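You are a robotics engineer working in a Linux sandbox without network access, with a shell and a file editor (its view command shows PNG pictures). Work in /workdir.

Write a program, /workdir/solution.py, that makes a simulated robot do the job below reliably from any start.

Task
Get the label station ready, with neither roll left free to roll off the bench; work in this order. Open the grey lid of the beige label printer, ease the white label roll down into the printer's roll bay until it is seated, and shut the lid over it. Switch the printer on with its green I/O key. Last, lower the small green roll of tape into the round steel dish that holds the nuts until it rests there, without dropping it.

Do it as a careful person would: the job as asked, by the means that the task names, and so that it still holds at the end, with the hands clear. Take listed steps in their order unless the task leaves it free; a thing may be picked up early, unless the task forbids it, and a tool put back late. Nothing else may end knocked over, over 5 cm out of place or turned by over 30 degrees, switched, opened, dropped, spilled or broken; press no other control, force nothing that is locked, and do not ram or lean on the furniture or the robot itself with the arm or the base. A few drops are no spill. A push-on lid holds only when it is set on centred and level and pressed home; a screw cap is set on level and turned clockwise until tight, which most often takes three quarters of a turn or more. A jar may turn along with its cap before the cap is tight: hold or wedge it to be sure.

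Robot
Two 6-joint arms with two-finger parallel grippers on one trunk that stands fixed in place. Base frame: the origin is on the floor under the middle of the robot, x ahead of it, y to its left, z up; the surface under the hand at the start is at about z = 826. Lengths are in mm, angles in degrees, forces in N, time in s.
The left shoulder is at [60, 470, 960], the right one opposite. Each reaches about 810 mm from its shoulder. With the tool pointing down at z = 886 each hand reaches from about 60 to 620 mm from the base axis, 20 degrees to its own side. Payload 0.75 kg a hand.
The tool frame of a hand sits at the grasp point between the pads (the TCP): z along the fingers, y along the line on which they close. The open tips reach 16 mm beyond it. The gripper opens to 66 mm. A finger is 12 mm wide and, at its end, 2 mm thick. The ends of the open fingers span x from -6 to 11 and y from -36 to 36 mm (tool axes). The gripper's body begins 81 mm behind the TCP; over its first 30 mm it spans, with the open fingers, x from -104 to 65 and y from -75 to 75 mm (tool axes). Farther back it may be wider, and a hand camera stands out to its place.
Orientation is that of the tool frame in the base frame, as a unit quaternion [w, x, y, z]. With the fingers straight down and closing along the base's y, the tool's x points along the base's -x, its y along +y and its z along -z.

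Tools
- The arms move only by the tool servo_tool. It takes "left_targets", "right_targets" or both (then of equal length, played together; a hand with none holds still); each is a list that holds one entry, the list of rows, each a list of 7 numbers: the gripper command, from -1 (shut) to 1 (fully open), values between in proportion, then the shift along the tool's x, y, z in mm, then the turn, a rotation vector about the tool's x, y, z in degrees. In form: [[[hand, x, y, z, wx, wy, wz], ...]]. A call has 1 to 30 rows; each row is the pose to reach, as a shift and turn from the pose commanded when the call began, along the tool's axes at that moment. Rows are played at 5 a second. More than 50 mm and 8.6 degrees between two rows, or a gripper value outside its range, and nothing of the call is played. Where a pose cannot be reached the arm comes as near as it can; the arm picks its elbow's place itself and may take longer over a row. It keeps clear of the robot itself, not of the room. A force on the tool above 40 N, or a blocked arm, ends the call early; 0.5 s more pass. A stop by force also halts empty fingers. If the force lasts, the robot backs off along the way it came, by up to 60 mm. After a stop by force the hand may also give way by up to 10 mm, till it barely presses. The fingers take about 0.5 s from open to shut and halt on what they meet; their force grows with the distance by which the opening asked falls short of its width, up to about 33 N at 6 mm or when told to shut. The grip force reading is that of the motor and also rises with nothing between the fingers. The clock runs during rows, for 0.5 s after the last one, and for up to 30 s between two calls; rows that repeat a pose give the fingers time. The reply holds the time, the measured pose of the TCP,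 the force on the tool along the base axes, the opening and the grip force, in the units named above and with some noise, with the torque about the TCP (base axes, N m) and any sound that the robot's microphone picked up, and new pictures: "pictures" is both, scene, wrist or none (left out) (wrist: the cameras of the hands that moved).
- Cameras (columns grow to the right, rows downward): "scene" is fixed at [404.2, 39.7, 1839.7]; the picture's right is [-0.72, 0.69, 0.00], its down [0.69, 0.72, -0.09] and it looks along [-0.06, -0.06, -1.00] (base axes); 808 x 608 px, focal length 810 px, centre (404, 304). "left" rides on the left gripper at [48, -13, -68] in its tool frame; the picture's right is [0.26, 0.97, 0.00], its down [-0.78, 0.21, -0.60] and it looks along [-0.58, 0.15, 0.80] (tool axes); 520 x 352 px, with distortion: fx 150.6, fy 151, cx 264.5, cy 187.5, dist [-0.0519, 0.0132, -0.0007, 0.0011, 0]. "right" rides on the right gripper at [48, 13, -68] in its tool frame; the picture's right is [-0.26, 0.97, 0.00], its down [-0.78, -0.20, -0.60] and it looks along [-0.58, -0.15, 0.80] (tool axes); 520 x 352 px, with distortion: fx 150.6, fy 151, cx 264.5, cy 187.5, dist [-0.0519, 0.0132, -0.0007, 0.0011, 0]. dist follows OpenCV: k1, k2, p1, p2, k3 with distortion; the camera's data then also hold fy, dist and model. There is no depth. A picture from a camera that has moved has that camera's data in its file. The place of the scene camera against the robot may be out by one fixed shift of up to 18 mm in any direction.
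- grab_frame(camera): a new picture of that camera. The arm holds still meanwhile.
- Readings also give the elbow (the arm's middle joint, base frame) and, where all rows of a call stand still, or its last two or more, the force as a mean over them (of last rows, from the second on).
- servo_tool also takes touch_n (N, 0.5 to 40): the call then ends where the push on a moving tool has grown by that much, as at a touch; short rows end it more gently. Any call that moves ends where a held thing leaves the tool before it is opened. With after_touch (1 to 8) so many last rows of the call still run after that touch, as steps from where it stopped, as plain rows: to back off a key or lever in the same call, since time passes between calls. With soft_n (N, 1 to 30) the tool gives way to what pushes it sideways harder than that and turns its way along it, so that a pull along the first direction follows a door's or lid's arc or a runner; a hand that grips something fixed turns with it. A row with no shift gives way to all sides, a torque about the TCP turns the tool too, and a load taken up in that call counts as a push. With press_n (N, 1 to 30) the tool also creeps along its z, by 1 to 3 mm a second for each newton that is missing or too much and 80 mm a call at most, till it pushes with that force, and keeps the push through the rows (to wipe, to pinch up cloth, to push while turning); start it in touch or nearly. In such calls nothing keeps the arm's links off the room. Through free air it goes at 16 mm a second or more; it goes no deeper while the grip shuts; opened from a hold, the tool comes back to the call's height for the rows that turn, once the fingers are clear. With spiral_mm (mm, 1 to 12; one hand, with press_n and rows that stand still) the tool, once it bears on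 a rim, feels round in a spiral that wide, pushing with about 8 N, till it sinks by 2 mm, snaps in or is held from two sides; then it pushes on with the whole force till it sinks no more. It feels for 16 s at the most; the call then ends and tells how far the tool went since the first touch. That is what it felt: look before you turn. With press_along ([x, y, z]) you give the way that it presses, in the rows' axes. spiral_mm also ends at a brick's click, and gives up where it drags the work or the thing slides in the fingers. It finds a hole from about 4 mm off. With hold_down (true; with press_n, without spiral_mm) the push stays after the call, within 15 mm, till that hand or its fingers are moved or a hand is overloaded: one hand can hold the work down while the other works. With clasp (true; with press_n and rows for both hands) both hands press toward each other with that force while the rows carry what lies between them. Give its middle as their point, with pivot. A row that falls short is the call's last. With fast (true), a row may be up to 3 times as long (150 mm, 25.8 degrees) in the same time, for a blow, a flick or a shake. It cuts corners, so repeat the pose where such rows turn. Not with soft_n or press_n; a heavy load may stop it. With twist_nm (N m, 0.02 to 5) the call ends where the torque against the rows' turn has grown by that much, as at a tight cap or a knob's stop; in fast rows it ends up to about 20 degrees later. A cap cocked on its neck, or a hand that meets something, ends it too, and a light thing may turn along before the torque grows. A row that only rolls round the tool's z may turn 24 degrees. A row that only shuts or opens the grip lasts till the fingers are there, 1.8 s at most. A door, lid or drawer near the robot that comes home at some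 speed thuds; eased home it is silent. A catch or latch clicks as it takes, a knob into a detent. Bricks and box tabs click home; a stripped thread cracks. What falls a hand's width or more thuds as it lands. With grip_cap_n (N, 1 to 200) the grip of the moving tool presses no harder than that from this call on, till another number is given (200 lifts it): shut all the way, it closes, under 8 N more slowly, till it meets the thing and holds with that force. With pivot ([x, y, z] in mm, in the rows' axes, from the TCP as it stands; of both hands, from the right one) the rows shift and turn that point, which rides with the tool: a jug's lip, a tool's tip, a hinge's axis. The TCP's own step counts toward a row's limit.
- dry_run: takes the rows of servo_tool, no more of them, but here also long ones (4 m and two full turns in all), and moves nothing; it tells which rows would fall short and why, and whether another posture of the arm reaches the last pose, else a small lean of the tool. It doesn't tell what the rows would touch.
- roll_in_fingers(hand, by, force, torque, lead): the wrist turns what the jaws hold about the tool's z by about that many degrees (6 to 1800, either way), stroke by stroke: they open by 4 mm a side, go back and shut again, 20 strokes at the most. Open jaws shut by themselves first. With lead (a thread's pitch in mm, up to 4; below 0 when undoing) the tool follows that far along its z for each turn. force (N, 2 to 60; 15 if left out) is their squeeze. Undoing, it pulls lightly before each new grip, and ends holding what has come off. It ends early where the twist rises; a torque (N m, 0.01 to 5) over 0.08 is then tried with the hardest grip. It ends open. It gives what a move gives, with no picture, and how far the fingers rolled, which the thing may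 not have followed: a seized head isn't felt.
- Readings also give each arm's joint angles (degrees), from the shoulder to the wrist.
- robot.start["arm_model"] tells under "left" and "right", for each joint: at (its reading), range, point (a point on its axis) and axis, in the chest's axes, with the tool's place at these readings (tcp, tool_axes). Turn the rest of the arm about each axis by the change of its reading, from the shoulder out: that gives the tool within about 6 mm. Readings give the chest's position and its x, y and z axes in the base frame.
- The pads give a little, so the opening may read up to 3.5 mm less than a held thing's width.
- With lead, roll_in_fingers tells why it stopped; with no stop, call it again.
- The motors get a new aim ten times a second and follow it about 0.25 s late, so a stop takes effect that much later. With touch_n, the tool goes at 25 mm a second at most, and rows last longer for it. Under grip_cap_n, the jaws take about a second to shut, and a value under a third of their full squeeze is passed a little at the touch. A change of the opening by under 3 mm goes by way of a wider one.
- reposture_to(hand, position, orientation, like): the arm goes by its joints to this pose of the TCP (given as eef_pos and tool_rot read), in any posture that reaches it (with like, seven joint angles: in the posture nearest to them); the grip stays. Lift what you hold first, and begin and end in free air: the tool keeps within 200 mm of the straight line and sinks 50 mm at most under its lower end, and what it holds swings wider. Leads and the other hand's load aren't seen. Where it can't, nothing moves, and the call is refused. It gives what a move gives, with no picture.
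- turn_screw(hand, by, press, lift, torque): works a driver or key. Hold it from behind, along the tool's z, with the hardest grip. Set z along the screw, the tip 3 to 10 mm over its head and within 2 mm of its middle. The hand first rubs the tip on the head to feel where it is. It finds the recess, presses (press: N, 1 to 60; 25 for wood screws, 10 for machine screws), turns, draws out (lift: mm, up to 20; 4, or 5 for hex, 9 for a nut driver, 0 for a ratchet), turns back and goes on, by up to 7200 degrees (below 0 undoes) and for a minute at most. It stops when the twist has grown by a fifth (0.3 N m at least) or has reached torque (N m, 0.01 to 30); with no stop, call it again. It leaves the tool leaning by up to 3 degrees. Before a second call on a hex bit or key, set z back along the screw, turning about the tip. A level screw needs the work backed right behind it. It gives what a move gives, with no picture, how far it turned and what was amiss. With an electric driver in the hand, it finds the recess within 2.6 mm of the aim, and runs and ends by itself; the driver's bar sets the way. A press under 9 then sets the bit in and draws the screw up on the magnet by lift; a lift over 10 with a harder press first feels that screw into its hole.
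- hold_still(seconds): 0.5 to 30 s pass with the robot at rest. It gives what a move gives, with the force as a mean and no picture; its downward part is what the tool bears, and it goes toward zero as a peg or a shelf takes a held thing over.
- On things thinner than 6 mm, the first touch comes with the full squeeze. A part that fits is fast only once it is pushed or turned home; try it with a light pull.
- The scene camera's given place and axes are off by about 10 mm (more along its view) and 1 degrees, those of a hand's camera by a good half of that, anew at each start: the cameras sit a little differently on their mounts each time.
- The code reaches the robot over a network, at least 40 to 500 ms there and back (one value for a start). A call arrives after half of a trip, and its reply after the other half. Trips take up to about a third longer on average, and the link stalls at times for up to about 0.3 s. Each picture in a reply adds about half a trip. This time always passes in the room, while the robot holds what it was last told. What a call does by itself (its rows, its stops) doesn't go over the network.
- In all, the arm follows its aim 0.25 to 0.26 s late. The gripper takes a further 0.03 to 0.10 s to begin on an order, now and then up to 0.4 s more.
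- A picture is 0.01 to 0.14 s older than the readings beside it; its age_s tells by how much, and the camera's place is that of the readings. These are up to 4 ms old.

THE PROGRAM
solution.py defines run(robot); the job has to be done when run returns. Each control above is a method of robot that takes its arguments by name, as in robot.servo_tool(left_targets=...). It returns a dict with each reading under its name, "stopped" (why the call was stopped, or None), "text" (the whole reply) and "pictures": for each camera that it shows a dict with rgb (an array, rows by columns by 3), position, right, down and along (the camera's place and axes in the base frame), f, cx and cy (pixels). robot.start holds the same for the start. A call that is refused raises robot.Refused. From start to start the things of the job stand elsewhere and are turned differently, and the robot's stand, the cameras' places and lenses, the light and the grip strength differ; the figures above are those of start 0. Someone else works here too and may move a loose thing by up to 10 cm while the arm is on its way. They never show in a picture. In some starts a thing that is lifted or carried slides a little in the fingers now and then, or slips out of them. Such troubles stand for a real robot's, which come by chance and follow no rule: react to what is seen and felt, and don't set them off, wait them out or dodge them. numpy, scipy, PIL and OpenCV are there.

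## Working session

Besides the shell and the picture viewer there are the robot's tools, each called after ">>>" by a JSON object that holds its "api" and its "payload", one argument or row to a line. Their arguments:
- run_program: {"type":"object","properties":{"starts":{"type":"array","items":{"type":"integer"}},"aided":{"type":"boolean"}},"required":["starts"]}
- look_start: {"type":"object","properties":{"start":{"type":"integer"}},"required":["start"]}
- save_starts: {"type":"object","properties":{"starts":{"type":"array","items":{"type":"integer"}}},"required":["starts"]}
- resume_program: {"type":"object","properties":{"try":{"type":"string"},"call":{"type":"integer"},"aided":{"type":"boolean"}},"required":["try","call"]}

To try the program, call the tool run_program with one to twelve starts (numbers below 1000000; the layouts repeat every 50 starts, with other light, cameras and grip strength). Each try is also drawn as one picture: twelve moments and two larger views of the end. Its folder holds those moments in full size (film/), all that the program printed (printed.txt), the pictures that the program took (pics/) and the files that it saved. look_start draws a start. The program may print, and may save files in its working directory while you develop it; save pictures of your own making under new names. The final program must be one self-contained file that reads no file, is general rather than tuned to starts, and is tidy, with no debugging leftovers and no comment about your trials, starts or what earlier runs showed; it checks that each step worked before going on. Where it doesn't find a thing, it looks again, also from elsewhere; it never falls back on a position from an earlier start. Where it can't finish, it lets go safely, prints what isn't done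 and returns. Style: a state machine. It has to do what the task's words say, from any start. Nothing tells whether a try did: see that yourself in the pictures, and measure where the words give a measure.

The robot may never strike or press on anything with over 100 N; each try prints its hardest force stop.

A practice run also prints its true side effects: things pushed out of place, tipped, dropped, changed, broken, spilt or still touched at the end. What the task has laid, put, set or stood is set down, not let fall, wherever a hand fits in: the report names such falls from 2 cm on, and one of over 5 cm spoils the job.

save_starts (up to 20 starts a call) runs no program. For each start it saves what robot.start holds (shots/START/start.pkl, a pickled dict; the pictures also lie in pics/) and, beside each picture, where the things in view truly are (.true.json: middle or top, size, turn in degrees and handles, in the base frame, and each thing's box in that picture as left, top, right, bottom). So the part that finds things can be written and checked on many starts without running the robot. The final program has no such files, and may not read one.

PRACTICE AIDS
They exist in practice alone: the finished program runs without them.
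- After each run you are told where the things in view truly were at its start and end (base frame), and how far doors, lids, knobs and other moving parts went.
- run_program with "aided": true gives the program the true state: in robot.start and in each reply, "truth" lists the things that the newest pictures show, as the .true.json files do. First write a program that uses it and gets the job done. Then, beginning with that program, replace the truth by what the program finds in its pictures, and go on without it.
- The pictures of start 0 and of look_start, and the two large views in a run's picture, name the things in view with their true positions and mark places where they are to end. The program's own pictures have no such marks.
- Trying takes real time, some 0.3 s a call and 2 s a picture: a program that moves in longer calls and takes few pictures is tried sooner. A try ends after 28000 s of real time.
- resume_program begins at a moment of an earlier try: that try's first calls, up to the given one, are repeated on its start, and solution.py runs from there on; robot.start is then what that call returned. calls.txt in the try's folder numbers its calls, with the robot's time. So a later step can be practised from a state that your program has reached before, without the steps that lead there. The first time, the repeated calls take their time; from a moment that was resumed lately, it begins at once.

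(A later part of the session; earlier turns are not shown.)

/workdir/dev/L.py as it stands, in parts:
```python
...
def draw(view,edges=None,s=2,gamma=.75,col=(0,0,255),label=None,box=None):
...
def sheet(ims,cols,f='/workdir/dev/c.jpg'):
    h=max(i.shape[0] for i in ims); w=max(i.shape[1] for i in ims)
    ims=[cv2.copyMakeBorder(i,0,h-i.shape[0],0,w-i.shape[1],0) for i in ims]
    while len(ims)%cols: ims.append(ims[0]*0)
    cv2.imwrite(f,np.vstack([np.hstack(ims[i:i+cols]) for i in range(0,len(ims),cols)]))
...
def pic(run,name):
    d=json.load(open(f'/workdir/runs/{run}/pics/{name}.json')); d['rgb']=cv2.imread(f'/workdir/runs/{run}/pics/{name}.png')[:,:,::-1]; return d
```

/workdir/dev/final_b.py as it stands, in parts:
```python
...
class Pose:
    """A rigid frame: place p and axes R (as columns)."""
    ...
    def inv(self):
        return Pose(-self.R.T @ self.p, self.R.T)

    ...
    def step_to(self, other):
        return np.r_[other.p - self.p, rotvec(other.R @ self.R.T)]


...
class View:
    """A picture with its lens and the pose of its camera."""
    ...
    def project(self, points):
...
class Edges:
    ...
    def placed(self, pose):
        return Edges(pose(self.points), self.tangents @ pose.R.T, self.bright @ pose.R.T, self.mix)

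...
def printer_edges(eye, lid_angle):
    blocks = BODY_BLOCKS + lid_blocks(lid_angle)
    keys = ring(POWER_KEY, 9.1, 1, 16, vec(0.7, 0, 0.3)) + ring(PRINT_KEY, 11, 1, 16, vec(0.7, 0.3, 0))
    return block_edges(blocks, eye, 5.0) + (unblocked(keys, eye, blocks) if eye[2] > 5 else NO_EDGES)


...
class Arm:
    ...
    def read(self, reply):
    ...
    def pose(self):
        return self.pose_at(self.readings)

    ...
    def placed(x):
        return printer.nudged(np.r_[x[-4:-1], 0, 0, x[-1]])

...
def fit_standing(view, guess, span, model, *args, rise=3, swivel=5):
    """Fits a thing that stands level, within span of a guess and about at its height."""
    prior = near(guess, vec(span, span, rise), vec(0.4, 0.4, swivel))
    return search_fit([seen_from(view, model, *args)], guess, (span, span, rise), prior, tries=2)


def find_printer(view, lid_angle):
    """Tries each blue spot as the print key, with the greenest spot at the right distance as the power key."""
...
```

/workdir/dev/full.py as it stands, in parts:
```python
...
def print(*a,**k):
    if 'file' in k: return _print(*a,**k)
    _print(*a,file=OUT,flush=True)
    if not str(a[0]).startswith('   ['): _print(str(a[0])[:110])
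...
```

>>> {"api": "run_program", "payload": {
  "starts": [32,33,34,35,36,37,38,39,40,41,42,43]
}}

```text
start 32: the program ran to its end; ended at 361 s after 158 calls; force stops 0; side effects: none; picture: runs/031_start32/film.png
truly, at the start (base frame, mm): printer lid middle [457.0, 145.0, 928.0], turned to -0.0 degrees (shut 0.0, open 105.0); label roll middle [290.0, -19.0, 864.0], turned -77.0 degrees; printer power key middle [355.0, 185.0, 901.0], slid to -0.0 (shut 0.0, open 2.0); insulating tape middle [366.0, -196.0, 835.0], turned -88.0 degrees; parts dish top [490.0, -60.0, 840.0], turned -90.0 degrees; print key middle [355.0, 105.0, 901.0], slid to -0.0 (shut 0.0, open 2.0); label printer middle [417.0, 145.0, 864.0], turned -90.0 degrees; nut middle [460.0, -72.0, 844.0], turned 25.0 degrees; nut middle [488.0, -63.0, 844.0], turned 2.0 degrees; nut middle [482.0, -30.0, 844.0], turned -21.0 degrees; nut middle [494.0, -91.0, 844.0], turned -90.0 degrees; steel parts dish middle [490.0, -60.0, 847.0], turned -90.0 degrees; label printer plug middle [585.0, 313.0, 906.0], turned 0.0 degrees; nut middle [516.0, -76.0, 844.0], turned -67.0 degrees; nut middle [520.0, -49.0, 844.0], turned -44.0 degrees; label printer cord middle [559.0, 237.0, 836.0]
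truly, at the end (base frame, mm): printer lid middle [457.0, 145.0, 928.0], turned to -0.0 degrees (shut 0.0, open 105.0); printer power key middle [355.0, 185.0, 901.0], slid to -0.0 (shut 0.0, open 2.0); insulating tape middle [492.0, -58.0, 857.0], turned -91.0 degrees; parts dish top [490.0, -60.0, 840.0], turned -90.0 degrees; scale power key middle [322.0, -510.0, 869.0], slid to -0.0 (shut 0.0, open 2.0); tare key middle [322.0, -550.0, 869.0], slid to -0.0 (shut 0.0, open 2.0); parts scale middle [425.0, -435.0, 863.0], turned -90.0 degrees
truly, parts that move: printer lid turns from 0 (shut) to 105 (open) degrees: -0 at the start, -0 to 93.4 on the way, -0 at the end; printer power key slides from 0 (shut) to 2 (open) mm: -0 at the start, -0 to 1.5 on the way, -0 at the end; print key slides from 0 (shut) to 2 (open) mm: -0 at the start, -0 to -0 on the way, -0 at the end; scale power key slides from 0 (shut) to 2 (open) mm: -0 at the start, -0 to -0 on the way, -0 at the end; tare key slides from 0 (shut) to 2 (open) mm: -0 at the start, -0 to -0 on the way, -0 at the end; scanner trigger slides from 0 (shut) to 4 (open) mm: -0 at the start, -0 to -0 on the way, -0 at the end; left bench drawer slides from 0 (shut) to 360 (open) mm: 0 at the start, 0 to 0 on the way, 0 at the end
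The label station is ready.

start 33: the program ran to its end; ended at 416 s after 171 calls; force stops 0; side effects: none; picture: runs/031_start33/film.png
truly, at the start (base frame, mm): printer lid middle [457.0, 145.0, 928.0], turned to -0.0 degrees (shut 0.0, open 105.0); label roll middle [303.0, -76.0, 864.0], turned 103.0 degrees; printer's roll bay top [458.0, 145.0, 838.0], turned -90.0 degrees; printer power key middle [355.0, 185.0, 901.0], slid to -0.0 (shut 0.0, open 2.0); insulating tape middle [280.0, -193.0, 835.0], turned -83.0 degrees; parts dish top [490.0, -60.0, 840.0], turned -90.0 degrees; print key middle [355.0, 105.0, 901.0], slid to -0.0 (shut 0.0, open 2.0); scale power key middle [322.0, -510.0, 869.0], slid to -0.0 (shut 0.0, open 2.0); tare key middle [322.0, -550.0, 869.0], slid to -0.0 (shut 0.0, open 2.0); parts scale middle [425.0, -435.0, 863.0], turned -90.0 degrees; label printer middle [417.0, 145.0, 864.0], turned -90.0 degrees; nut middle [482.0, -30.0, 844.0], turned -21.0 degrees; nut middle [460.0, -72.0, 844.0], turned 25.0 degrees
truly, at the end (base frame, mm): printer lid middle [457.0, 145.0, 928.0], turned to -0.0 degrees (shut 0.0, open 105.0); printer power key middle [355.0, 185.0, 901.0], slid to -0.0 (shut 0.0, open 2.0); insulating tape middle [494.0, -60.0, 857.0], turned -92.0 degrees; parts dish top [490.0, -60.0, 840.0], turned -90.0 degrees; scale power key middle [322.0, -510.0, 869.0], slid to -0.0 (shut 0.0, open 2.0); tare key middle [322.0, -550.0, 869.0], slid to -0.0 (shut 0.0, open 2.0); parts scale middle [425.0, -435.0, 863.0], turned -90.0 degrees
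truly, parts that move: printer lid turns from 0 (shut) to 105 (open) degrees: -0 at the start, -0 to 93.9 on the way, -0 at the end; printer power key slides from 0 (shut) to 2 (open) mm: -0 at the start, -0 to 1.5 on the way, -0 at the end; print key slides from 0 (shut) to 2 (open) mm: -0 at the start, -0 to -0 on the way, -0 at the end; scale power key slides from 0 (shut) to 2 (open) mm: -0 at the start, -0 to -0 on the way, -0 at the end; tare key slides from 0 (shut) to 2 (open) mm: -0 at the start, -0 to -0 on the way, -0 at the end; scanner trigger slides from 0 (shut) to 4 (open) mm: -0 at the start, -0 to -0 on the way, -0 at the end; left bench drawer slides from 0 (shut) to 360 (open) mm: 0 at the start, 0 to 0 on the way, 0 at the end; right bench drawer slides from 0 (shut) to 360 (open) mm: 0 at the start, 0 to 0 on the way, 0 at the end
set_tape: the dish is not where it was
The label station is ready.

start 34: the program ran to its end; ended at 475 s after 200 calls; force stops 0; side effects: none; picture: runs/031_start34/film.png
truly, at the start (base frame, mm): printer lid middle [457.0, 45.0, 928.0], turned to -0.0 degrees (shut 0.0, open 105.0); label roll middle [289.0, -114.0, 864.0], turned 11.0 degrees; printer power key middle [355.0, 85.0, 901.0], slid to -0.0 (shut 0.0, open 2.0); insulating tape middle [290.0, -332.0, 835.0], turned -9.0 degrees; parts dish top [490.0, -160.0, 840.0], turned -90.0 degrees; print key middle [355.0, 5.0, 901.0], slid to -0.0 (shut 0.0, open 2.0); nut middle [460.0, -172.0, 844.0], turned 25.0 degrees; nut middle [488.0, -163.0, 844.0], turned 2.0 degrees; nut middle [482.0, -130.0, 844.0], turned -21.0 degrees; nut middle [494.0, -191.0, 844.0], turned -90.0 degrees; steel parts dish middle [490.0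, -160.0, 847.0], turned -90.0 degrees; nut middle [516.0, -176.0, 844.0], turned -67.0 degrees; nut middle [520.0, -149.0, 844.0], turned -44.0 degrees; label printer middle [417.0, 45.0, 864.0], turned -90.0 degrees; barcode scanner middle [638.0, -90.0, 922.0], turned -90.0 degrees
truly, at the end (base frame, mm): printer lid middle [457.0, 45.0, 928.0], turned to -0.0 degrees (shut 0.0, open 105.0); printer's roll bay top [458.0, 45.0, 838.0], turned -90.0 degrees; printer power key middle [355.0, 85.0, 901.0], slid to -0.0 (shut 0.0, open 2.0); insulating tape middle [493.0, -160.0, 857.0], turned -7.0 degrees; parts dish top [491.0, -160.0, 840.0], turned -90.0 degrees; scale power key middle [322.0, -610.0, 869.0], slid to -0.0 (shut 0.0, open 2.0); tare key middle [322.0, -650.0, 869.0], slid to -0.0 (shut 0.0, open 2.0); parts scale middle [425.0, -535.0, 863.0], turned -90.0 degrees
truly, parts that move: printer lid turns from 0 (shut) to 105 (open) degrees: -0 at the start, -0 to 93.8 on the way, -0 at the end; printer power key slides from 0 (shut) to 2 (open) mm: -0 at the start, -0 to 1.5 on the way, -0 at the end; print key slides from 0 (shut) to 2 (open) mm: -0 at the start, -0 to -0 on the way, -0 at the end; scale power key slides from 0 (shut) to 2 (open) mm: -0 at the start, -0 to -0 on the way, -0 at the end; tare key slides from 0 (shut) to 2 (open) mm: -0 at the start, -0 to -0 on the way, -0 at the end; scanner trigger slides from 0 (shut) to 4 (open) mm: -0 at the start, -0 to -0 on the way, -0 at the end; left bench drawer slides from 0 (shut) to 360 (open) mm: 0 at the start, 0 to 0 on the way, 0 at the end; right bench drawer slides from 0 (shut) to 360 (open) mm: 0 at the start, 0 to 0 on the way, 0 at the end
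A thing is not where it was; looking again.
A thing is not where it was; looking again.
The label station is ready.

start 35: the program ran to its end; ended at 349 s after 152 calls; force stops 0; side effects: none; picture: runs/031_start35/film.png
truly, at the start (base frame, mm): printer lid middle [457.0, 95.0, 928.0], turned to -0.0 degrees (shut 0.0, open 105.0); label roll middle [297.0, -185.0, 864.0], turned -33.0 degrees; printer power key middle [355.0, 135.0, 901.0], slid to -0.0 (shut 0.0, open 2.0); insulating tape middle [413.0, -274.0, 835.0], turned 25.0 degrees; parts dish top [490.0, -110.0, 840.0], turned -90.0 degrees; print key middle [355.0, 55.0, 901.0], slid to -0.0 (shut 0.0, open 2.0); label printer middle [417.0, 95.0, 864.0], turned -90.0 degrees; nut middle [460.0, -122.0, 844.0], turned 25.0 degrees; nut middle [482.0, -80.0, 844.0], turned -21.0 degrees; nut middle [488.0, -113.0, 844.0], turned 2.0 degrees; nut middle [494.0, -141.0, 844.0], turned -90.0 degrees; steel parts dish middle [490.0, -110.0, 847.0], turned -90.0 degrees; nut middle [516.0, -126.0, 844.0], turned -67.0 degrees; nut middle [520.0, -99.0, 844.0], turned -44.0 degrees; label printer plug middle [585.0, 263.0, 906.0], turned 0.0 degrees; label printer cord middle [559.0, 187.0, 836.0]
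truly, at the end (base frame, mm): printer lid middle [457.0, 95.0, 928.0], turned to -0.0 degrees (shut 0.0, open 105.0); printer's roll bay top [458.0, 95.0, 838.0], turned -90.0 degrees; printer power key middle [355.0, 135.0, 901.0], slid to -0.0 (shut 0.0, open 2.0); insulating tape middle [491.0, -110.0, 857.0], turned 43.0 degrees; parts dish top [490.0, -110.0, 840.0], turned -90.0 degrees; scale power key middle [322.0, -560.0, 869.0], slid to -0.0 (shut 0.0, open 2.0); tare key middle [322.0, -600.0, 869.0], slid to -0.0 (shut 0.0, open 2.0); parts scale middle [425.0, -485.0, 863.0], turned -90.0 degrees
truly, parts that move: printer lid turns from 0 (shut) to 105 (open) degrees: -0 at the start, -0 to 94.1 on the way, -0 at the end; printer power key slides from 0 (shut) to 2 (open) mm: -0 at the start, -0 to 1.5 on the way, -0 at the end; print key slides from 0 (shut) to 2 (open) mm: -0 at the start, -0 to -0 on the way, -0 at the end; scale power key slides from 0 (shut) to 2 (open) mm: -0 at the start, -0 to -0 on the way, -0 at the end; tare key slides from 0 (shut) to 2 (open) mm: -0 at the start, -0 to -0 on the way, -0 at the end; scanner trigger slides from 0 (shut) to 4 (open) mm: -0 at the start, -0 to -0 on the way, -0 at the end; left bench drawer slides from 0 (shut) to 360 (open) mm: 0 at the start, 0 to 0 on the way, 0 at the end; right bench drawer slides from 0 (shut) to 360 (open) mm: 0 at the start, 0 to 0 on the way, 0 at the end
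The label station is ready.

start 36: the program ran to its end; ended at 329 s after 149 calls; force stops 0; side effects: none; picture: runs/031_start36/film.png
truly, at the start (base frame, mm): printer lid middle [457.0, 95.0, 928.0], turned to -0.0 degrees (shut 0.0, open 105.0); label roll middle [352.0, -27.0, 864.0], turned 170.0 degrees; printer power key middle [355.0, 135.0, 901.0], slid to -0.0 (shut 0.0, open 2.0); insulating tape middle [353.0, -165.0, 835.0], turned -152.0 degrees; parts dish top [490.0, -110.0, 840.0], turned -90.0 degrees; print key middle [355.0, 55.0, 901.0], slid to -0.0 (shut 0.0, open 2.0); label printer middle [417.0, 95.0, 864.0], turned -90.0 degrees; nut middle [460.0, -122.0, 844.0], turned 25.0 degrees; nut middle [482.0, -80.0, 844.0], turned -21.0 degrees; nut middle [488.0, -113.0, 844.0], turned 2.0 degrees; nut middle [494.0, -141.0, 844.0], turned -90.0 degrees; steel parts dish middle [490.0, -110.0, 847.0], turned -90.0 degrees; nut middle [516.0, -126.0, 844.0], turned -67.0 degrees; nut middle [520.0, -99.0, 844.0], turned -44.0 degrees; label printer plug middle [585.0, 263.0, 906.0], turned 0.0 degrees; barcode scanner middle [638.0, -40.0, 922.0], turned -90.0 degrees
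truly, at the end (base frame, mm): printer lid middle [457.0, 95.0, 928.0], turned to -0.0 degrees (shut 0.0, open 105.0); printer's roll bay top [458.0, 95.0, 838.0], turned -90.0 degrees; printer power key middle [355.0, 135.0, 901.0], slid to -0.0 (shut 0.0, open 2.0); insulating tape middle [492.0, -108.0, 857.0], turned -155.0 degrees; parts dish top [490.0, -110.0, 840.0], turned -90.0 degrees; scale power key middle [322.0, -560.0, 869.0], slid to -0.0 (shut 0.0, open 2.0); tare key middle [322.0, -600.0, 869.0], slid to -0.0 (shut 0.0, open 2.0); parts scale middle [425.0, -485.0, 863.0], turned -90.0 degrees
truly, parts that move: printer lid turns from 0 (shut) to 105 (open) degrees: -0 at the start, -0 to 93.5 on the way, -0 at the end; printer power key slides from 0 (shut) to 2 (open) mm: -0 at the start, -0 to 1.3 on the way, -0 at the end; print key slides from 0 (shut) to 2 (open) mm: -0 at the start, -0 to -0 on the way, -0 at the end; scale power key slides from 0 (shut) to 2 (open) mm: -0 at the start, -0 to -0 on the way, -0 at the end; tare key slides from 0 (shut) to 2 (open) mm: -0 at the start, -0 to -0 on the way, -0 at the end; scanner trigger slides from 0 (shut) to 4 (open) mm: -0 at the start, -0 to -0 on the way, -0 at the end; left bench drawer slides from 0 (shut) to 360 (open) mm: 0 at the start, 0 to 0 on the way, 0 at the end
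The label station is ready.

start 37: the program ran to its end; ended at 599 s after 197 calls; force stops 0; side effects: none; picture: runs/031_start37/film.png
truly, at the start (base frame, mm): printer lid middle [457.0, 145.0, 928.0], turned to -0.0 degrees (shut 0.0, open 105.0); label roll middle [303.0, -173.0, 864.0], turned 122.0 degrees; printer power key middle [355.0, 185.0, 901.0], slid to -0.0 (shut 0.0, open 2.0); insulating tape middle [474.0, -222.0, 835.0], turned -173.0 degrees; parts dish top [490.0, -60.0, 840.0], turned -90.0 degrees; print key middle [355.0, 105.0, 901.0], slid to -0.0 (shut 0.0, open 2.0); label printer middle [417.0, 145.0, 864.0], turned -90.0 degrees; nut middle [460.0, -72.0, 844.0], turned 25.0 degrees; nut middle [488.0, -63.0, 844.0], turned 2.0 degrees; nut middle [494.0, -91.0, 844.0], turned -90.0 degrees; nut middle [482.0, -30.0, 844.0], turned -21.0 degrees; steel parts dish middle [490.0, -60.0, 847.0], turned -90.0 degrees; nut middle [516.0, -76.0, 844.0], turned -67.0 degrees; nut middle [520.0, -49.0, 844.0], turned -44.0 degrees
truly, at the end (base frame, mm): printer lid middle [457.0, 145.0, 928.0], turned to -0.0 degrees (shut 0.0, open 105.0); label roll middle [303.0, -173.0, 864.0], turned 122.0 degrees; printer power key middle [355.0, 185.0, 901.0], slid to -0.0 (shut 0.0, open 2.0); insulating tape middle [474.0, -222.0, 835.0], turned -173.0 degrees; parts dish top [490.0, -60.0, 840.0], turned -90.0 degrees; scale power key middle [322.0, -510.0, 869.0], slid to -0.0 (shut 0.0, open 2.0); tare key middle [322.0, -550.0, 869.0], slid to -0.0 (shut 0.0, open 2.0); parts scale middle [425.0, -435.0, 863.0], turned -90.0 degrees
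truly, parts that move: printer lid turns from 0 (shut) to 105 (open) degrees: -0 at the start, -0 to -0 on the way, -0 at the end; printer power key slides from 0 (shut) to 2 (open) mm: -0 at the start, -0 to -0 on the way, -0 at the end; print key slides from 0 (shut) to 2 (open) mm: -0 at the start, -0 to -0 on the way, -0 at the end; scale power key slides from 0 (shut) to 2 (open) mm: -0 at the start, -0 to -0 on the way, -0 at the end; tare key slides from 0 (shut) to 2 (open) mm: -0 at the start, -0 to -0 on the way, -0 at the end; scanner trigger slides from 0 (shut) to 4 (open) mm: -0 at the start, -0 to -0 on the way, -0 at the end; left bench drawer slides from 0 (shut) to 360 (open) mm: 0 at the start, 0 to 0 on the way, 0 at the end
find_station: the scene camera does not make out the printer
find_station: the scene camera does not make out the printer
find_station: the scene camera does not make out the printer
find_station: the scene camera does not make out the printer
find_station: the scene camera does not make out the printer
find_station: the scene camera does not make out the printer
Not done: open the lid; seat the label roll; shut the lid; switch the printer on; lay the tape in the dish.

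start 38: the program ran to its end; ended at 316 s after 143 calls; force stops 0; side effects: none; picture: runs/031_start38/film.png
truly, at the start (base frame, mm): printer lid middle [407.0, 95.0, 928.0], turned to -0.0 degrees (shut 0.0, open 105.0); label roll middle [293.0, -150.0, 864.0], turned 75.0 degrees; printer power key middle [305.0, 135.0, 901.0], slid to -0.0 (shut 0.0, open 2.0); insulating tape middle [420.0, -243.0, 835.0], turned 85.0 degrees; parts dish top [440.0, -110.0, 840.0], turned -90.0 degrees; print key middle [305.0, 55.0, 901.0], slid to -0.0 (shut 0.0, open 2.0); label printer middle [367.0, 95.0, 864.0], turned -90.0 degrees; nut middle [410.0, -122.0, 844.0], turned 25.0 degrees; nut middle [432.0, -80.0, 844.0], turned -21.0 degrees; nut middle [438.0, -113.0, 844.0], turned 2.0 degrees; nut middle [444.0, -141.0, 844.0], turned -90.0 degrees; steel parts dish middle [440.0, -110.0, 847.0], turned -90.0 degrees; nut middle [466.0, -126.0, 844.0], turned -67.0 degrees; nut middle [470.0, -99.0, 844.0], turned -44.0 degrees; label printer plug middle [535.0, 263.0, 906.0], turned 0.0 degrees; barcode scanner middle [588.0, -40.0, 922.0], turned -90.0 degrees
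truly, at the end (base frame, mm): printer lid middle [407.0, 95.0, 928.0], turned to -0.0 degrees (shut 0.0, open 105.0); printer's roll bay top [408.0, 95.0, 838.0], turned -90.0 degrees; printer power key middle [305.0, 135.0, 901.0], slid to -0.0 (shut 0.0, open 2.0); insulating tape middle [439.0, -110.0, 857.0], turned 103.0 degrees; parts dish top [440.0, -110.0, 840.0], turned -90.0 degrees; scale power key middle [272.0, -560.0, 869.0], slid to -0.0 (shut 0.0, open 2.0); tare key middle [272.0, -600.0, 869.0], slid to -0.0 (shut 0.0, open 2.0); parts scale middle [375.0, -485.0, 863.0], turned -90.0 degrees
truly, parts that move: printer lid turns from 0 (shut) to 105 (open) degrees: -0 at the start, -0 to 93.9 on the way, -0 at the end; printer power key slides from 0 (shut) to 2 (open) mm: -0 at the start, -0 to 1.5 on the way, -0 at the end; print key slides from 0 (shut) to 2 (open) mm: -0 at the start, -0 to -0 on the way, -0 at the end; scale power key slides from 0 (shut) to 2 (open) mm: -0 at the start, -0 to -0 on the way, -0 at the end; tare key slides from 0 (shut) to 2 (open) mm: -0 at the start, -0 to -0 on the way, -0 at the end; scanner trigger slides from 0 (shut) to 4 (open) mm: -0 at the start, -0 to -0 on the way, -0 at the end; left bench drawer slides from 0 (shut) to 360 (open) mm: 0 at the start, 0 to 0 on the way, 0 at the end
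The label station is ready.

start 39: the program ran to its end; ended at 375 s after 167 calls; force stops 0; side effects: none; picture: runs/031_start39/film.png
truly, at the start (base frame, mm): printer lid middle [457.0, 95.0, 928.0], turned to -0.0 degrees (shut 0.0, open 105.0); label roll middle [293.0, -127.0, 864.0], turned 23.0 degrees; printer power key middle [355.0, 135.0, 901.0], slid to -0.0 (shut 0.0, open 2.0); insulating tape middle [383.0, -274.0, 835.0], turned 111.0 degrees; parts dish top [490.0, -110.0, 840.0], turned -90.0 degrees; print key middle [355.0, 55.0, 901.0], slid to -0.0 (shut 0.0, open 2.0); nut middle [460.0, -122.0, 844.0], turned 25.0 degrees; nut middle [482.0, -80.0, 844.0], turned -21.0 degrees; nut middle [488.0, -113.0, 844.0], turned 2.0 degrees; nut middle [494.0, -141.0, 844.0], turned -90.0 degrees; steel parts dish middle [490.0, -110.0, 847.0], turned -90.0 degrees; label printer middle [417.0, 95.0, 864.0], turned -90.0 degrees; nut middle [516.0, -126.0, 844.0], turned -67.0 degrees; nut middle [520.0, -99.0, 844.0], turned -44.0 degrees; label printer plug middle [585.0, 263.0, 906.0], turned 0.0 degrees
truly, at the end (base frame, mm): printer lid middle [457.0, 95.0, 928.0], turned to -0.0 degrees (shut 0.0, open 105.0); printer's roll bay top [458.0, 95.0, 838.0], turned -90.0 degrees; printer power key middle [355.0, 135.0, 901.0], slid to -0.0 (shut 0.0, open 2.0); insulating tape middle [492.0, -110.0, 857.0], turned 110.0 degrees; parts dish top [490.0, -110.0, 840.0], turned -90.0 degrees; scale power key middle [322.0, -560.0, 869.0], slid to -0.0 (shut 0.0, open 2.0); tare key middle [322.0, -600.0, 869.0], slid to -0.0 (shut 0.0, open 2.0); parts scale middle [425.0, -485.0, 863.0], turned -90.0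 degrees
truly, parts that move: printer lid turns from 0 (shut) to 105 (open) degrees: -0 at the start, -0 to 93.9 on the way, -0 at the end; printer power key slides from 0 (shut) to 2 (open) mm: -0 at the start, -0 to 1.5 on the way, -0 at the end; print key slides from 0 (shut) to 2 (open) mm: -0 at the start, -0 to -0 on the way, -0 at the end; scale power key slides from 0 (shut) to 2 (open) mm: -0 at the start, -0 to -0 on the way, -0 at the end; tare key slides from 0 (shut) to 2 (open) mm: -0 at the start, -0 to -0 on the way, -0 at the end; scanner trigger slides from 0 (shut) to 4 (open) mm: -0 at the start, -0 to -0 on the way, -0 at the end; left bench drawer slides from 0 (shut) to 360 (open) mm: 0 at the start, 0 to 0 on the way, 0 at the end; right bench drawer slides from 0 (shut) to 360 (open) mm: 0 at the start, 0 to 0 on the way, 0 at the end
The label station is ready.

start 40: the program ran to its end; ended at 382 s after 159 calls; force stops 0; side effects: none; picture: runs/031_start40/film.png
truly, at the start (base frame, mm): printer lid middle [457.0, 95.0, 928.0], turned to -0.0 degrees (shut 0.0, open 105.0); label roll middle [316.0, -70.0, 864.0], turned -52.0 degrees; printer power key middle [355.0, 135.0, 901.0], slid to -0.0 (shut 0.0, open 2.0); insulating tape middle [462.0, -255.0, 835.0], turned -22.0 degrees; parts dish top [490.0, -110.0, 840.0], turned -90.0 degrees; print key middle [355.0, 55.0, 901.0], slid to -0.0 (shut 0.0, open 2.0); label printer middle [417.0, 95.0, 864.0], turned -90.0 degrees; nut middle [460.0, -122.0, 844.0], turned 25.0 degrees; nut middle [482.0, -80.0, 844.0], turned -21.0 degrees; nut middle [488.0, -113.0, 844.0], turned 2.0 degrees; nut middle [494.0, -141.0, 844.0], turned -90.0 degrees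; steel parts dish middle [490.0, -110.0, 847.0], turned -90.0 degrees; nut middle [516.0, -126.0, 844.0], turned -67.0 degrees; nut middle [520.0, -99.0, 844.0], turned -44.0 degrees; label printer plug middle [585.0, 263.0, 906.0], turned 0.0 degrees; label printer cord middle [559.0, 187.0, 836.0]
truly, at the end (base frame, mm): printer lid middle [457.0, 95.0, 928.0], turned to -0.0 degrees (shut 0.0, open 105.0); printer's roll bay top [458.0, 95.0, 838.0], turned -90.0 degrees; printer power key middle [355.0, 135.0, 901.0], slid to -0.0 (shut 0.0, open 2.0); insulating tape middle [491.0, -109.0, 857.0], turned -6.0 degrees; parts dish top [490.0, -110.0, 840.0], turned -90.0 degrees; scale power key middle [322.0, -560.0, 869.0], slid to -0.0 (shut 0.0, open 2.0); tare key middle [322.0, -600.0, 869.0], slid to -0.0 (shut 0.0, open 2.0); parts scale middle [425.0, -485.0, 863.0], turned -90.0 degrees
truly, parts that move: printer lid turns from 0 (shut) to 105 (open) degrees: -0 at the start, -0 to 93.5 on the way, -0 at the end; printer power key slides from 0 (shut) to 2 (open) mm: -0 at the start, -0 to 1.5 on the way, -0 at the end; print key slides from 0 (shut) to 2 (open) mm: -0 at the start, -0 to -0 on the way, -0 at the end; scale power key slides from 0 (shut) to 2 (open) mm: -0 at the start, -0 to -0 on the way, -0 at the end; tare key slides from 0 (shut) to 2 (open) mm: -0 at the start, -0 to -0 on the way, -0 at the end; scanner trigger slides from 0 (shut) to 4 (open) mm: -0 at the start, -0 to -0 on the way, -0 at the end; left bench drawer slides from 0 (shut) to 360 (open) mm: 0 at the start, 0 to 0 on the way, 0 at the end
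A thing is not where it was; looking again.
The label station is ready.

start 41: the program ran to its end; ended at 329 s after 149 calls; force stops 0; side effects: none; picture: runs/031_start41/film.png
truly, at the start (base frame, mm): printer lid middle [457.0, 95.0, 928.0], turned to -0.0 degrees (shut 0.0, open 105.0); label roll middle [321.0, -198.0, 864.0], turned -56.0 degrees; printer power key middle [355.0, 135.0, 901.0], slid to -0.0 (shut 0.0, open 2.0); insulating tape middle [440.0, -273.0, 835.0], turned -139.0 degrees; parts dish top [490.0, -110.0, 840.0], turned -90.0 degrees; print key middle [355.0, 55.0, 901.0], slid to -0.0 (shut 0.0, open 2.0); nut middle [460.0, -122.0, 844.0], turned 25.0 degrees; nut middle [482.0, -80.0, 844.0], turned -21.0 degrees; nut middle [488.0, -113.0, 844.0], turned 2.0 degrees; nut middle [494.0, -141.0, 844.0], turned -90.0 degrees; steel parts dish middle [490.0, -110.0, 847.0], turned -90.0 degrees; label printer middle [417.0, 95.0, 864.0], turned -90.0 degrees; nut middle [516.0, -126.0, 844.0], turned -67.0 degrees; nut middle [520.0, -99.0, 844.0], turned -44.0 degrees; label printer plug middle [585.0, 263.0, 906.0], turned 0.0 degrees
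truly, at the end (base frame, mm): printer lid middle [457.0, 95.0, 928.0], turned to -0.0 degrees (shut 0.0, open 105.0); printer's roll bay top [458.0, 95.0, 838.0], turned -90.0 degrees; printer power key middle [355.0, 135.0, 901.0], slid to -0.0 (shut 0.0, open 2.0); insulating tape middle [493.0, -109.0, 857.0], turned -125.0 degrees; parts dish top [490.0, -110.0, 840.0], turned -90.0 degrees; scale power key middle [322.0, -560.0, 869.0], slid to -0.0 (shut 0.0, open 2.0); tare key middle [322.0, -600.0, 869.0], slid to -0.0 (shut 0.0, open 2.0); parts scale middle [425.0, -485.0, 863.0], turned -90.0 degrees
truly, parts that move: printer lid turns from 0 (shut) to 105 (open) degrees: -0 at the start, -0 to 94.6 on the way, -0 at the end; printer power key slides from 0 (shut) to 2 (open) mm: -0 at the start, -0 to 1.5 on the way, -0 at the end; print key slides from 0 (shut) to 2 (open) mm: -0 at the start, -0 to -0 on the way, -0 at the end; scale power key slides from 0 (shut) to 2 (open) mm: -0 at the start, -0 to -0 on the way, -0 at the end; tare key slides from 0 (shut) to 2 (open) mm: -0 at the start, -0 to -0 on the way, -0 at the end; scanner trigger slides from 0 (shut) to 4 (open) mm: -0 at the start, -0 to -0 on the way, -0 at the end; left bench drawer slides from 0 (shut) to 360 (open) mm: 0 at the start, 0 to 0 on the way, 0 at the end; right bench drawer slides from 0 (shut) to 360 (open) mm: 0 at the start, 0 to 0 on the way, 0 at the end
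The label station is ready.

start 42: the program ran to its end; ended at 383 s after 164 calls; force stops 0; side effects: none; picture: runs/031_start42/film.png
truly, at the start (base frame, mm): printer lid middle [407.0, 45.0, 928.0], turned to -0.0 degrees (shut 0.0, open 105.0); label roll middle [289.0, -191.0, 864.0], turned -165.0 degrees; printer's roll bay top [408.0, 45.0, 838.0], turned -90.0 degrees; printer power key middle [305.0, 85.0, 901.0], slid to -0.0 (shut 0.0, open 2.0); insulating tape middle [295.0, -312.0, 835.0], turned 57.0 degrees; parts dish top [440.0, -160.0, 840.0], turned -90.0 degrees; print key middle [305.0, 5.0, 901.0], slid to -0.0 (shut 0.0, open 2.0); nut middle [410.0, -172.0, 844.0], turned 25.0 degrees; nut middle [444.0, -191.0, 844.0], turned -90.0 degrees; nut middle [438.0, -163.0, 844.0], turned 2.0 degrees; nut middle [432.0, -130.0, 844.0], turned -21.0 degrees; steel parts dish middle [440.0, -160.0, 847.0], turned -90.0 degrees; nut middle [466.0, -176.0, 844.0], turned -67.0 degrees; nut middle [470.0, -149.0, 844.0], turned -44.0 degrees; barcode scanner middle [588.0, -90.0, 922.0], turned -90.0 degrees; label printer middle [367.0, 45.0, 864.0], turned -90.0 degrees
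truly, at the end (base frame, mm): printer lid middle [407.0, 45.0, 928.0], turned to -0.0 degrees (shut 0.0, open 105.0); printer's roll bay top [408.0, 45.0, 838.0], turned -90.0 degrees; printer power key middle [305.0, 85.0, 901.0], slid to -0.0 (shut 0.0, open 2.0); insulating tape middle [443.0, -159.0, 857.0], turned 71.0 degrees; parts dish top [440.0, -160.0, 840.0], turned -90.0 degrees; scale power key middle [272.0, -610.0, 869.0], slid to -0.0 (shut 0.0, open 2.0); tare key middle [272.0, -650.0, 869.0], slid to -0.0 (shut 0.0, open 2.0); parts scale middle [375.0, -535.0, 863.0], turned -90.0 degrees
truly, parts that move: printer lid turns from 0 (shut) to 105 (open) degrees: -0 at the start, -0 to 93.6 on the way, -0 at the end; printer power key slides from 0 (shut) to 2 (open) mm: -0 at the start, -0 to 1.5 on the way, -0 at the end; print key slides from 0 (shut) to 2 (open) mm: -0 at the start, -0 to -0 on the way, -0 at the end; scale power key slides from 0 (shut) to 2 (open) mm: -0 at the start, -0 to -0 on the way, -0 at the end; tare key slides from 0 (shut) to 2 (open) mm: -0 at the start, -0 to -0 on the way, -0 at the end; scanner trigger slides from 0 (shut) to 4 (open) mm: -0 at the start, -0 to -0 on the way, -0 at the end; left bench drawer slides from 0 (shut) to 360 (open) mm: 0 at the start, 0 to 0 on the way, 0 at the end; right bench drawer slides from 0 (shut) to 360 (open) mm: 0 at the start, 0 to 0 on the way, 0 at the end
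The label roll is not seated.
The label station is ready.

start 43: the program ran to its end; ended at 410 s after 153 calls; force stops 0; side effects: none; picture: runs/031_start43/film.png
truly, at the start (base frame, mm): printer lid middle [457.0, 95.0, 928.0], turned to -0.0 degrees (shut 0.0, open 105.0); label roll middle [349.0, -50.0, 864.0], turned 145.0 degrees; printer power key middle [355.0, 135.0, 901.0], slid to -0.0 (shut 0.0, open 2.0); insulating tape middle [341.0, -226.0, 835.0], turned -31.0 degrees; parts dish top [490.0, -110.0, 840.0], turned -90.0 degrees; print key middle [355.0, 55.0, 901.0], slid to -0.0 (shut 0.0, open 2.0); label printer middle [417.0, 95.0, 864.0], turned -90.0 degrees; nut middle [460.0, -122.0, 844.0], turned 25.0 degrees; nut middle [482.0, -80.0, 844.0], turned -21.0 degrees; nut middle [488.0, -113.0, 844.0], turned 2.0 degrees; nut middle [494.0, -141.0, 844.0], turned -90.0 degrees; steel parts dish middle [490.0, -110.0, 847.0], turned -90.0 degrees; nut middle [516.0, -126.0, 844.0], turned -67.0 degrees; nut middle [520.0, -99.0, 844.0], turned -44.0 degrees; label printer plug middle [585.0, 263.0, 906.0], turned 0.0 degrees
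truly, at the end (base frame, mm): printer lid middle [457.0, 95.0, 928.0], turned to -0.0 degrees (shut 0.0, open 105.0); printer's roll bay top [458.0, 95.0, 838.0], turned -90.0 degrees; printer power key middle [355.0, 135.0, 901.0], slid to -0.0 (shut 0.0, open 2.0); insulating tape middle [492.0, -109.0, 857.0], turned -39.0 degrees; parts dish top [490.0, -110.0, 840.0], turned -90.0 degrees; scale power key middle [322.0, -560.0, 869.0], slid to -0.0 (shut 0.0, open 2.0); tare key middle [322.0, -600.0, 869.0], slid to -0.0 (shut 0.0, open 2.0); parts scale middle [425.0, -485.0, 863.0], turned -90.0 degrees
truly, parts that move: printer lid turns from 0 (shut) to 105 (open) degrees: -0 at the start, -0 to 93 on the way, -0 at the end; printer power key slides from 0 (shut) to 2 (open) mm: -0 at the start, -0 to 1.5 on the way, -0 at the end; print key slides from 0 (shut) to 2 (open) mm: -0 at the start, -0 to -0 on the way, -0 at the end; scale power key slides from 0 (shut) to 2 (open) mm: -0 at the start, -0 to -0 on the way, -0 at the end; tare key slides from 0 (shut) to 2 (open) mm: -0 at the start, -0 to -0 on the way, -0 at the end; scanner trigger slides from 0 (shut) to 4 (open) mm: -0 at the start, -0 to -0 on the way, -0 at the end; left bench drawer slides from 0 (shut) to 360 (open) mm: 0 at the start, 0 to 0 on the way, 0 at the end; right bench drawer slides from 0 (shut) to 360 (open) mm: 0 at the start, 0 to 0 on the way, 0 at the end
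A thing is not where it was; looking again.
The label station is ready.
```

```bash
cd /workdir; cmp solution.py dev/final_b.py && echo same
python - <<'E'
exec(open('dev/L.py').read())
import os
run='031_start37'; sc=sorted(f[:-4] for f in os.listdir(f'runs/{run}/pics') if f.endswith('scene.png')); print(sc[:6])
v=View(pic(run,sc[1])); TP=Pose([355,145,903]); print('eye',v.pose.p-TP.p)
_b=best_of
def best_of(f,p,sh):
    print([(x.fitting,x.tried,TP.step_to(x.pose)[[0,1,2,5]].round().tolist()) for x in f]); return _b(f,p,sh)
find_printer(v,0)
f=fit_standing(v,TP,48,printer_edges,0,rise=36); print(f.fitting,f.tried,TP.step_to(f.pose))
c=v.project(f.pose([80,0,0])).astype(int)
sheet([draw(v,None,.7,1),draw(v,printer_edges(f.pose.inv()(v.pose.p),0).placed(f.pose),2,1,box=(c[0]-110,c[1]-106,c[0]+110,c[1]+106))],2)
E
```

```text
same
['000_scene', '007_scene', '008_scene', '067_scene', '068_scene', '071_scene']
eye [ 315.4   39.8 1238.3]
[(43, 173, [324.0, -588.0, 15.0, -17.0]), (56, 219, [335.0, -591.0, 14.0, 2.0]), (66, 219, [333.0, -566.0, 4.0, -180.0]), (41, 207, [225.0, -202.0, -10.0, 144.0]), (28, 163, [362.0, -135.0, -2.0, -107.0]), (53, 208, [336.0, -616.0, -1.0, 2.0]), (32, 215, [277.0, -111.0, -3.0, -75.0]), (34, 201, [319.0, -221.0, 1.0, -160.0])]
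194 214 [ 1.77 -0.72  3.58  0.07 -0.29  0.43]
```

View /workdir/dev/c.jpg

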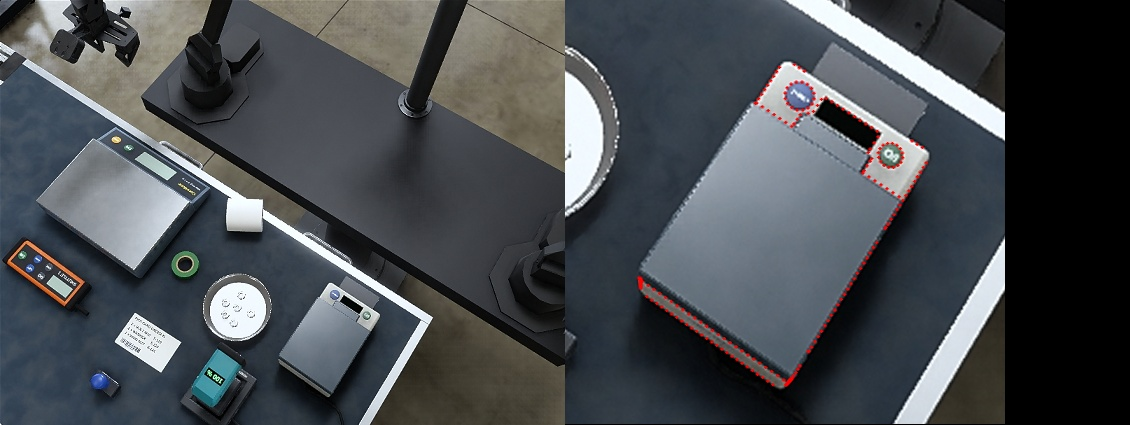

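```bash
cd /workdir && wc -l src/*.py && cat src/45_find.py
```

```text
   16 src/00_head.py
   77 src/10_geom.py
  209 src/20_view.py
  241 src/30_models.py
  340 src/40_arm.py
  150 src/45_find.py
   33 src/50_world.py
  149 src/60_paths.py
  133 src/65_plans.py
  145 src/70_eyes.py
  356 src/80_job.py
    4 src/90_run.py
 1853 total


# ---------------------------------------------------------------- finding the things in a picture

WORK_AREA = Block((-125, 350), (-425, 130), (-200, 200))
MAP_PITCH = 2.0
MAP = np.stack(np.meshgrid(np.arange(100, 760, MAP_PITCH), np.arange(-600, 450, MAP_PITCH), [0]), -1)[:, :, 0]


def top_view(view, z):
    """The picture redrawn as a map of the level z; black where it shows nothing."""
    pixels = view.project(MAP + z * UP)
    return view.sample(pixels) * view.shows(pixels)[..., None]


def blurred(image, mm):
    return cv2.GaussianBlur(image.astype(np.float32), (0, 0), mm / MAP_PITCH)


def peaks(score, z, count, apart):
    """The points of a map with the highest scores."""
    score, points = score.copy(), []
    for _ in range(count):
        points.append(MAP[np.unravel_index(score.argmax(), score.shape)] + z * UP)
        score[np.linalg.norm(MAP - points[-1] + z * UP, axis=-1) < apart] = -np.inf
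    return points


def greenness(rgb):
    return rgb[..., 1] - np.maximum(rgb[..., 0], rgb[..., 2])


def fit_standing(view, guess, span, model, *args, rise=3, swivel=5):
    """Fits a thing that stands level, within span of a guess and about at its height."""
    prior = near(guess, vec(span, span, rise), vec(0.4, 0.4, swivel))
    return search_fit([seen_from(view, model, *args)], guess, (span, span, rise), prior, tries=2)


def find_printer(view, lid_angle):
    """Tries each blue spot as the print key, with the greenest spot at the right distance as the power key."""
    colours = top_view(view, PANEL_Z)
    tints = colours[..., 2] - colours[..., 0], greenness(colours)
    blue, green = (blurred(tint, 5) - blurred(tint, 14) for tint in tints)
    fits = []
    for key in peaks(blue, PANEL_Z, 8, 20):
        apart = np.linalg.norm(MAP[..., :2] - key[:2], axis=-1) - np.linalg.norm(POWER_KEY - PRINT_KEY)
        other = peaks(np.where(np.abs(apart) < 7, green, -np.inf), PANEL_Z, 1, 0)[0]
        guess = Pose((key + other) / 2, rot_z(heading(other - key) - 90))
        fits.append(fit_standing(view, guess, 6, printer_edges, lid_angle, rise=12))
    return best_of(fits, 40, 0.55)


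def on_bench(roll):
    """A fitted pose of the label roll, set squarely on the bench."""
    if roll is None:
        return None
    if upright(roll):
        return Pose(vec(*roll.p[:2], BENCH_Z + ROLL_HALF), rot_y(90))
    return levelled(roll, BENCH_Z + ROLL_RADIUS)


def fit_roll(view, point, yaws, span):
    """Fits of the label roll near a point on the bench: lying at each of these yaws, and standing on end."""
    lying = [Pose(vec(*point[:2], BENCH_Z + ROLL_RADIUS), rot_z(yaw)) for yaw in yaws]
    standing = Pose(vec(*point[:2], BENCH_Z + ROLL_HALF), rot_y(90))
    return [fit_standing(view, guess, span, roll_edges, swivel=12) for guess in lying + [standing]]


def find_roll(view, printer):
    z = BENCH_Z + 1.4 * ROLL_RADIUS
    disc = cv2.getStructuringElement(cv2.MORPH_ELLIPSE, (25, 25))
    on_the_bench = WORK_AREA.distance(printer.inv()(MAP + z * UP)) == 0
    white = blurred(cv2.erode(top_view(view, z).min(-1), disc), 6) * on_the_bench
    fits = [fit for point in peaks(white, z, 4, 70) for fit in fit_roll(view, point, range(0, 180, 20), 18)]
    return on_bench(best_of(fits, 35, 0.62))


def find_tape(view, z=BENCH_Z + TAPE_HALF):
    green = greenness(top_view(view, z + TAPE_HALF)).clip(0, 40)
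    guesses = peaks(blurred(green, 18), z, 3, 50)
    return best_of([fit_standing(view, Pose(point), 15, tape_edges) for point in guesses], 30, 0.5)


def find_dish(view):
    z = BENCH_Z + DISH_HEIGHT
    grey = np.log(top_view(view, z).mean(-1) + 20)
    radius = np.linalg.norm(lattice((84, 84, 0), MAP_PITCH), axis=1).reshape(85, 85) - DISH_RADIUS
    inside, outside = (radius > -6) & (radius < 0), (radius > 2) & (radius < 8)
    rim = cv2.filter2D(grey, -1, inside / inside.sum() - outside / outside.sum())
    guesses = [Pose(point + shift) for point in peaks(rim, z, 4, 30) for shift in lattice((4, 4, 0), 4)]
    fits = [fit_edges([seen_from(view, dish_edges)], guess, near(guess, vec(9, 9, 4), 0.4), (5, 3, 2, 2))
            for guess in guesses]
    dish = best_of(fits, 40, 0.65)
    return dish and Pose(vec(*dish.p[:2], z))


def lid_scores(view, printer, angles):
    """How well (0 to 1) the lid's edges meet those in the picture at each of these angles."""
    eye, scores = printer.inv()(view.pose.p), []
    for angle in angles:
        edges = lid_outline(eye, angle) + printer_edges(eye, angle)
        pixels, normals = edges.placed(printer).in_picture(view)
        seen = view.shows(pixels)
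        offset, height = find_steps(view, pixels, normals, edges.mix, 2)
        scores.append(np.sum(seen * np.exp(-offset ** 2 / 2) * height / (height + 8)) / max(seen.sum(), 30))
    return np.array(scores)


def patch(view, pose, spans):
    """The colours of a level patch round the origin of a pose, as far as the picture shows it."""
    pixels = view.project(pose(lattice((*spans, 0), 1)))
    return view.sample(pixels)[view.shows(pixels)]


def brightness(view, printer, centre, spans):
    """How bright a patch of the printer's top is."""
    colours = patch(view, printer @ Pose(centre), spans)
    if not len(colours):
        raise Trouble("the printer is partly out of sight")
    return np.median(colours.mean(-1))


def lid_raised(view, printer):
    """Whether the dark platen shows between the light side walls; a lowered lid is of one even shade."""
    walls = min(brightness(view, printer, (45, y, -1), (4, 4)) for y in (-54, 54))
    return brightness(view, printer, (45, 0, -1), (2, 35)) < 0.5 * walls


def bay_filled(view, printer):
    """Whether the middle of the bay is about as bright as the body in front of the keys."""
    return brightness(view, printer, (BAY_X, 0, 5), (15, 20)) > 0.68 * brightness(view, printer, (-14, 0, -1), (1, 50))


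def find_roll_in_bay(views, printer):
    """The pose, in the printer's frame, of a roll that lies more or less across the bay."""
    targets = [(view, lambda pose, eye=view.pose.p: roll_in_bay_edges(pose.inv()(eye), pose.inv() @ printer))
               for view in views]
    guesses = [printer @ SEATED.shifted(abs(tilt) * 0.7 * UP) @ Pose(R=rot_y(tilt)) for tilt in range(-45, 46, 15)]
    fits = [search_fit(targets, guess, (15, 9, 6), near(guess, 10, vec(6, 1, 6)), tries=2) for guess in guesses]
    roll = best_of(fits, 50, 0.5)
    return roll and printer.inv() @ roll


def tape_in_dish(view, dish):
    return fit_standing(view, Pose(dish(RESTING_TAPE)), 39, tape_edges, rise=6).good(30, 0.5)


def display_lit(view, printer):
    colours = patch(view, printer @ Pose([-1.5, 0, -0.7]), (5, 20))
    return np.sum((colours[:, 1] > 70) & (greenness(colours) > 15)) > 25
```

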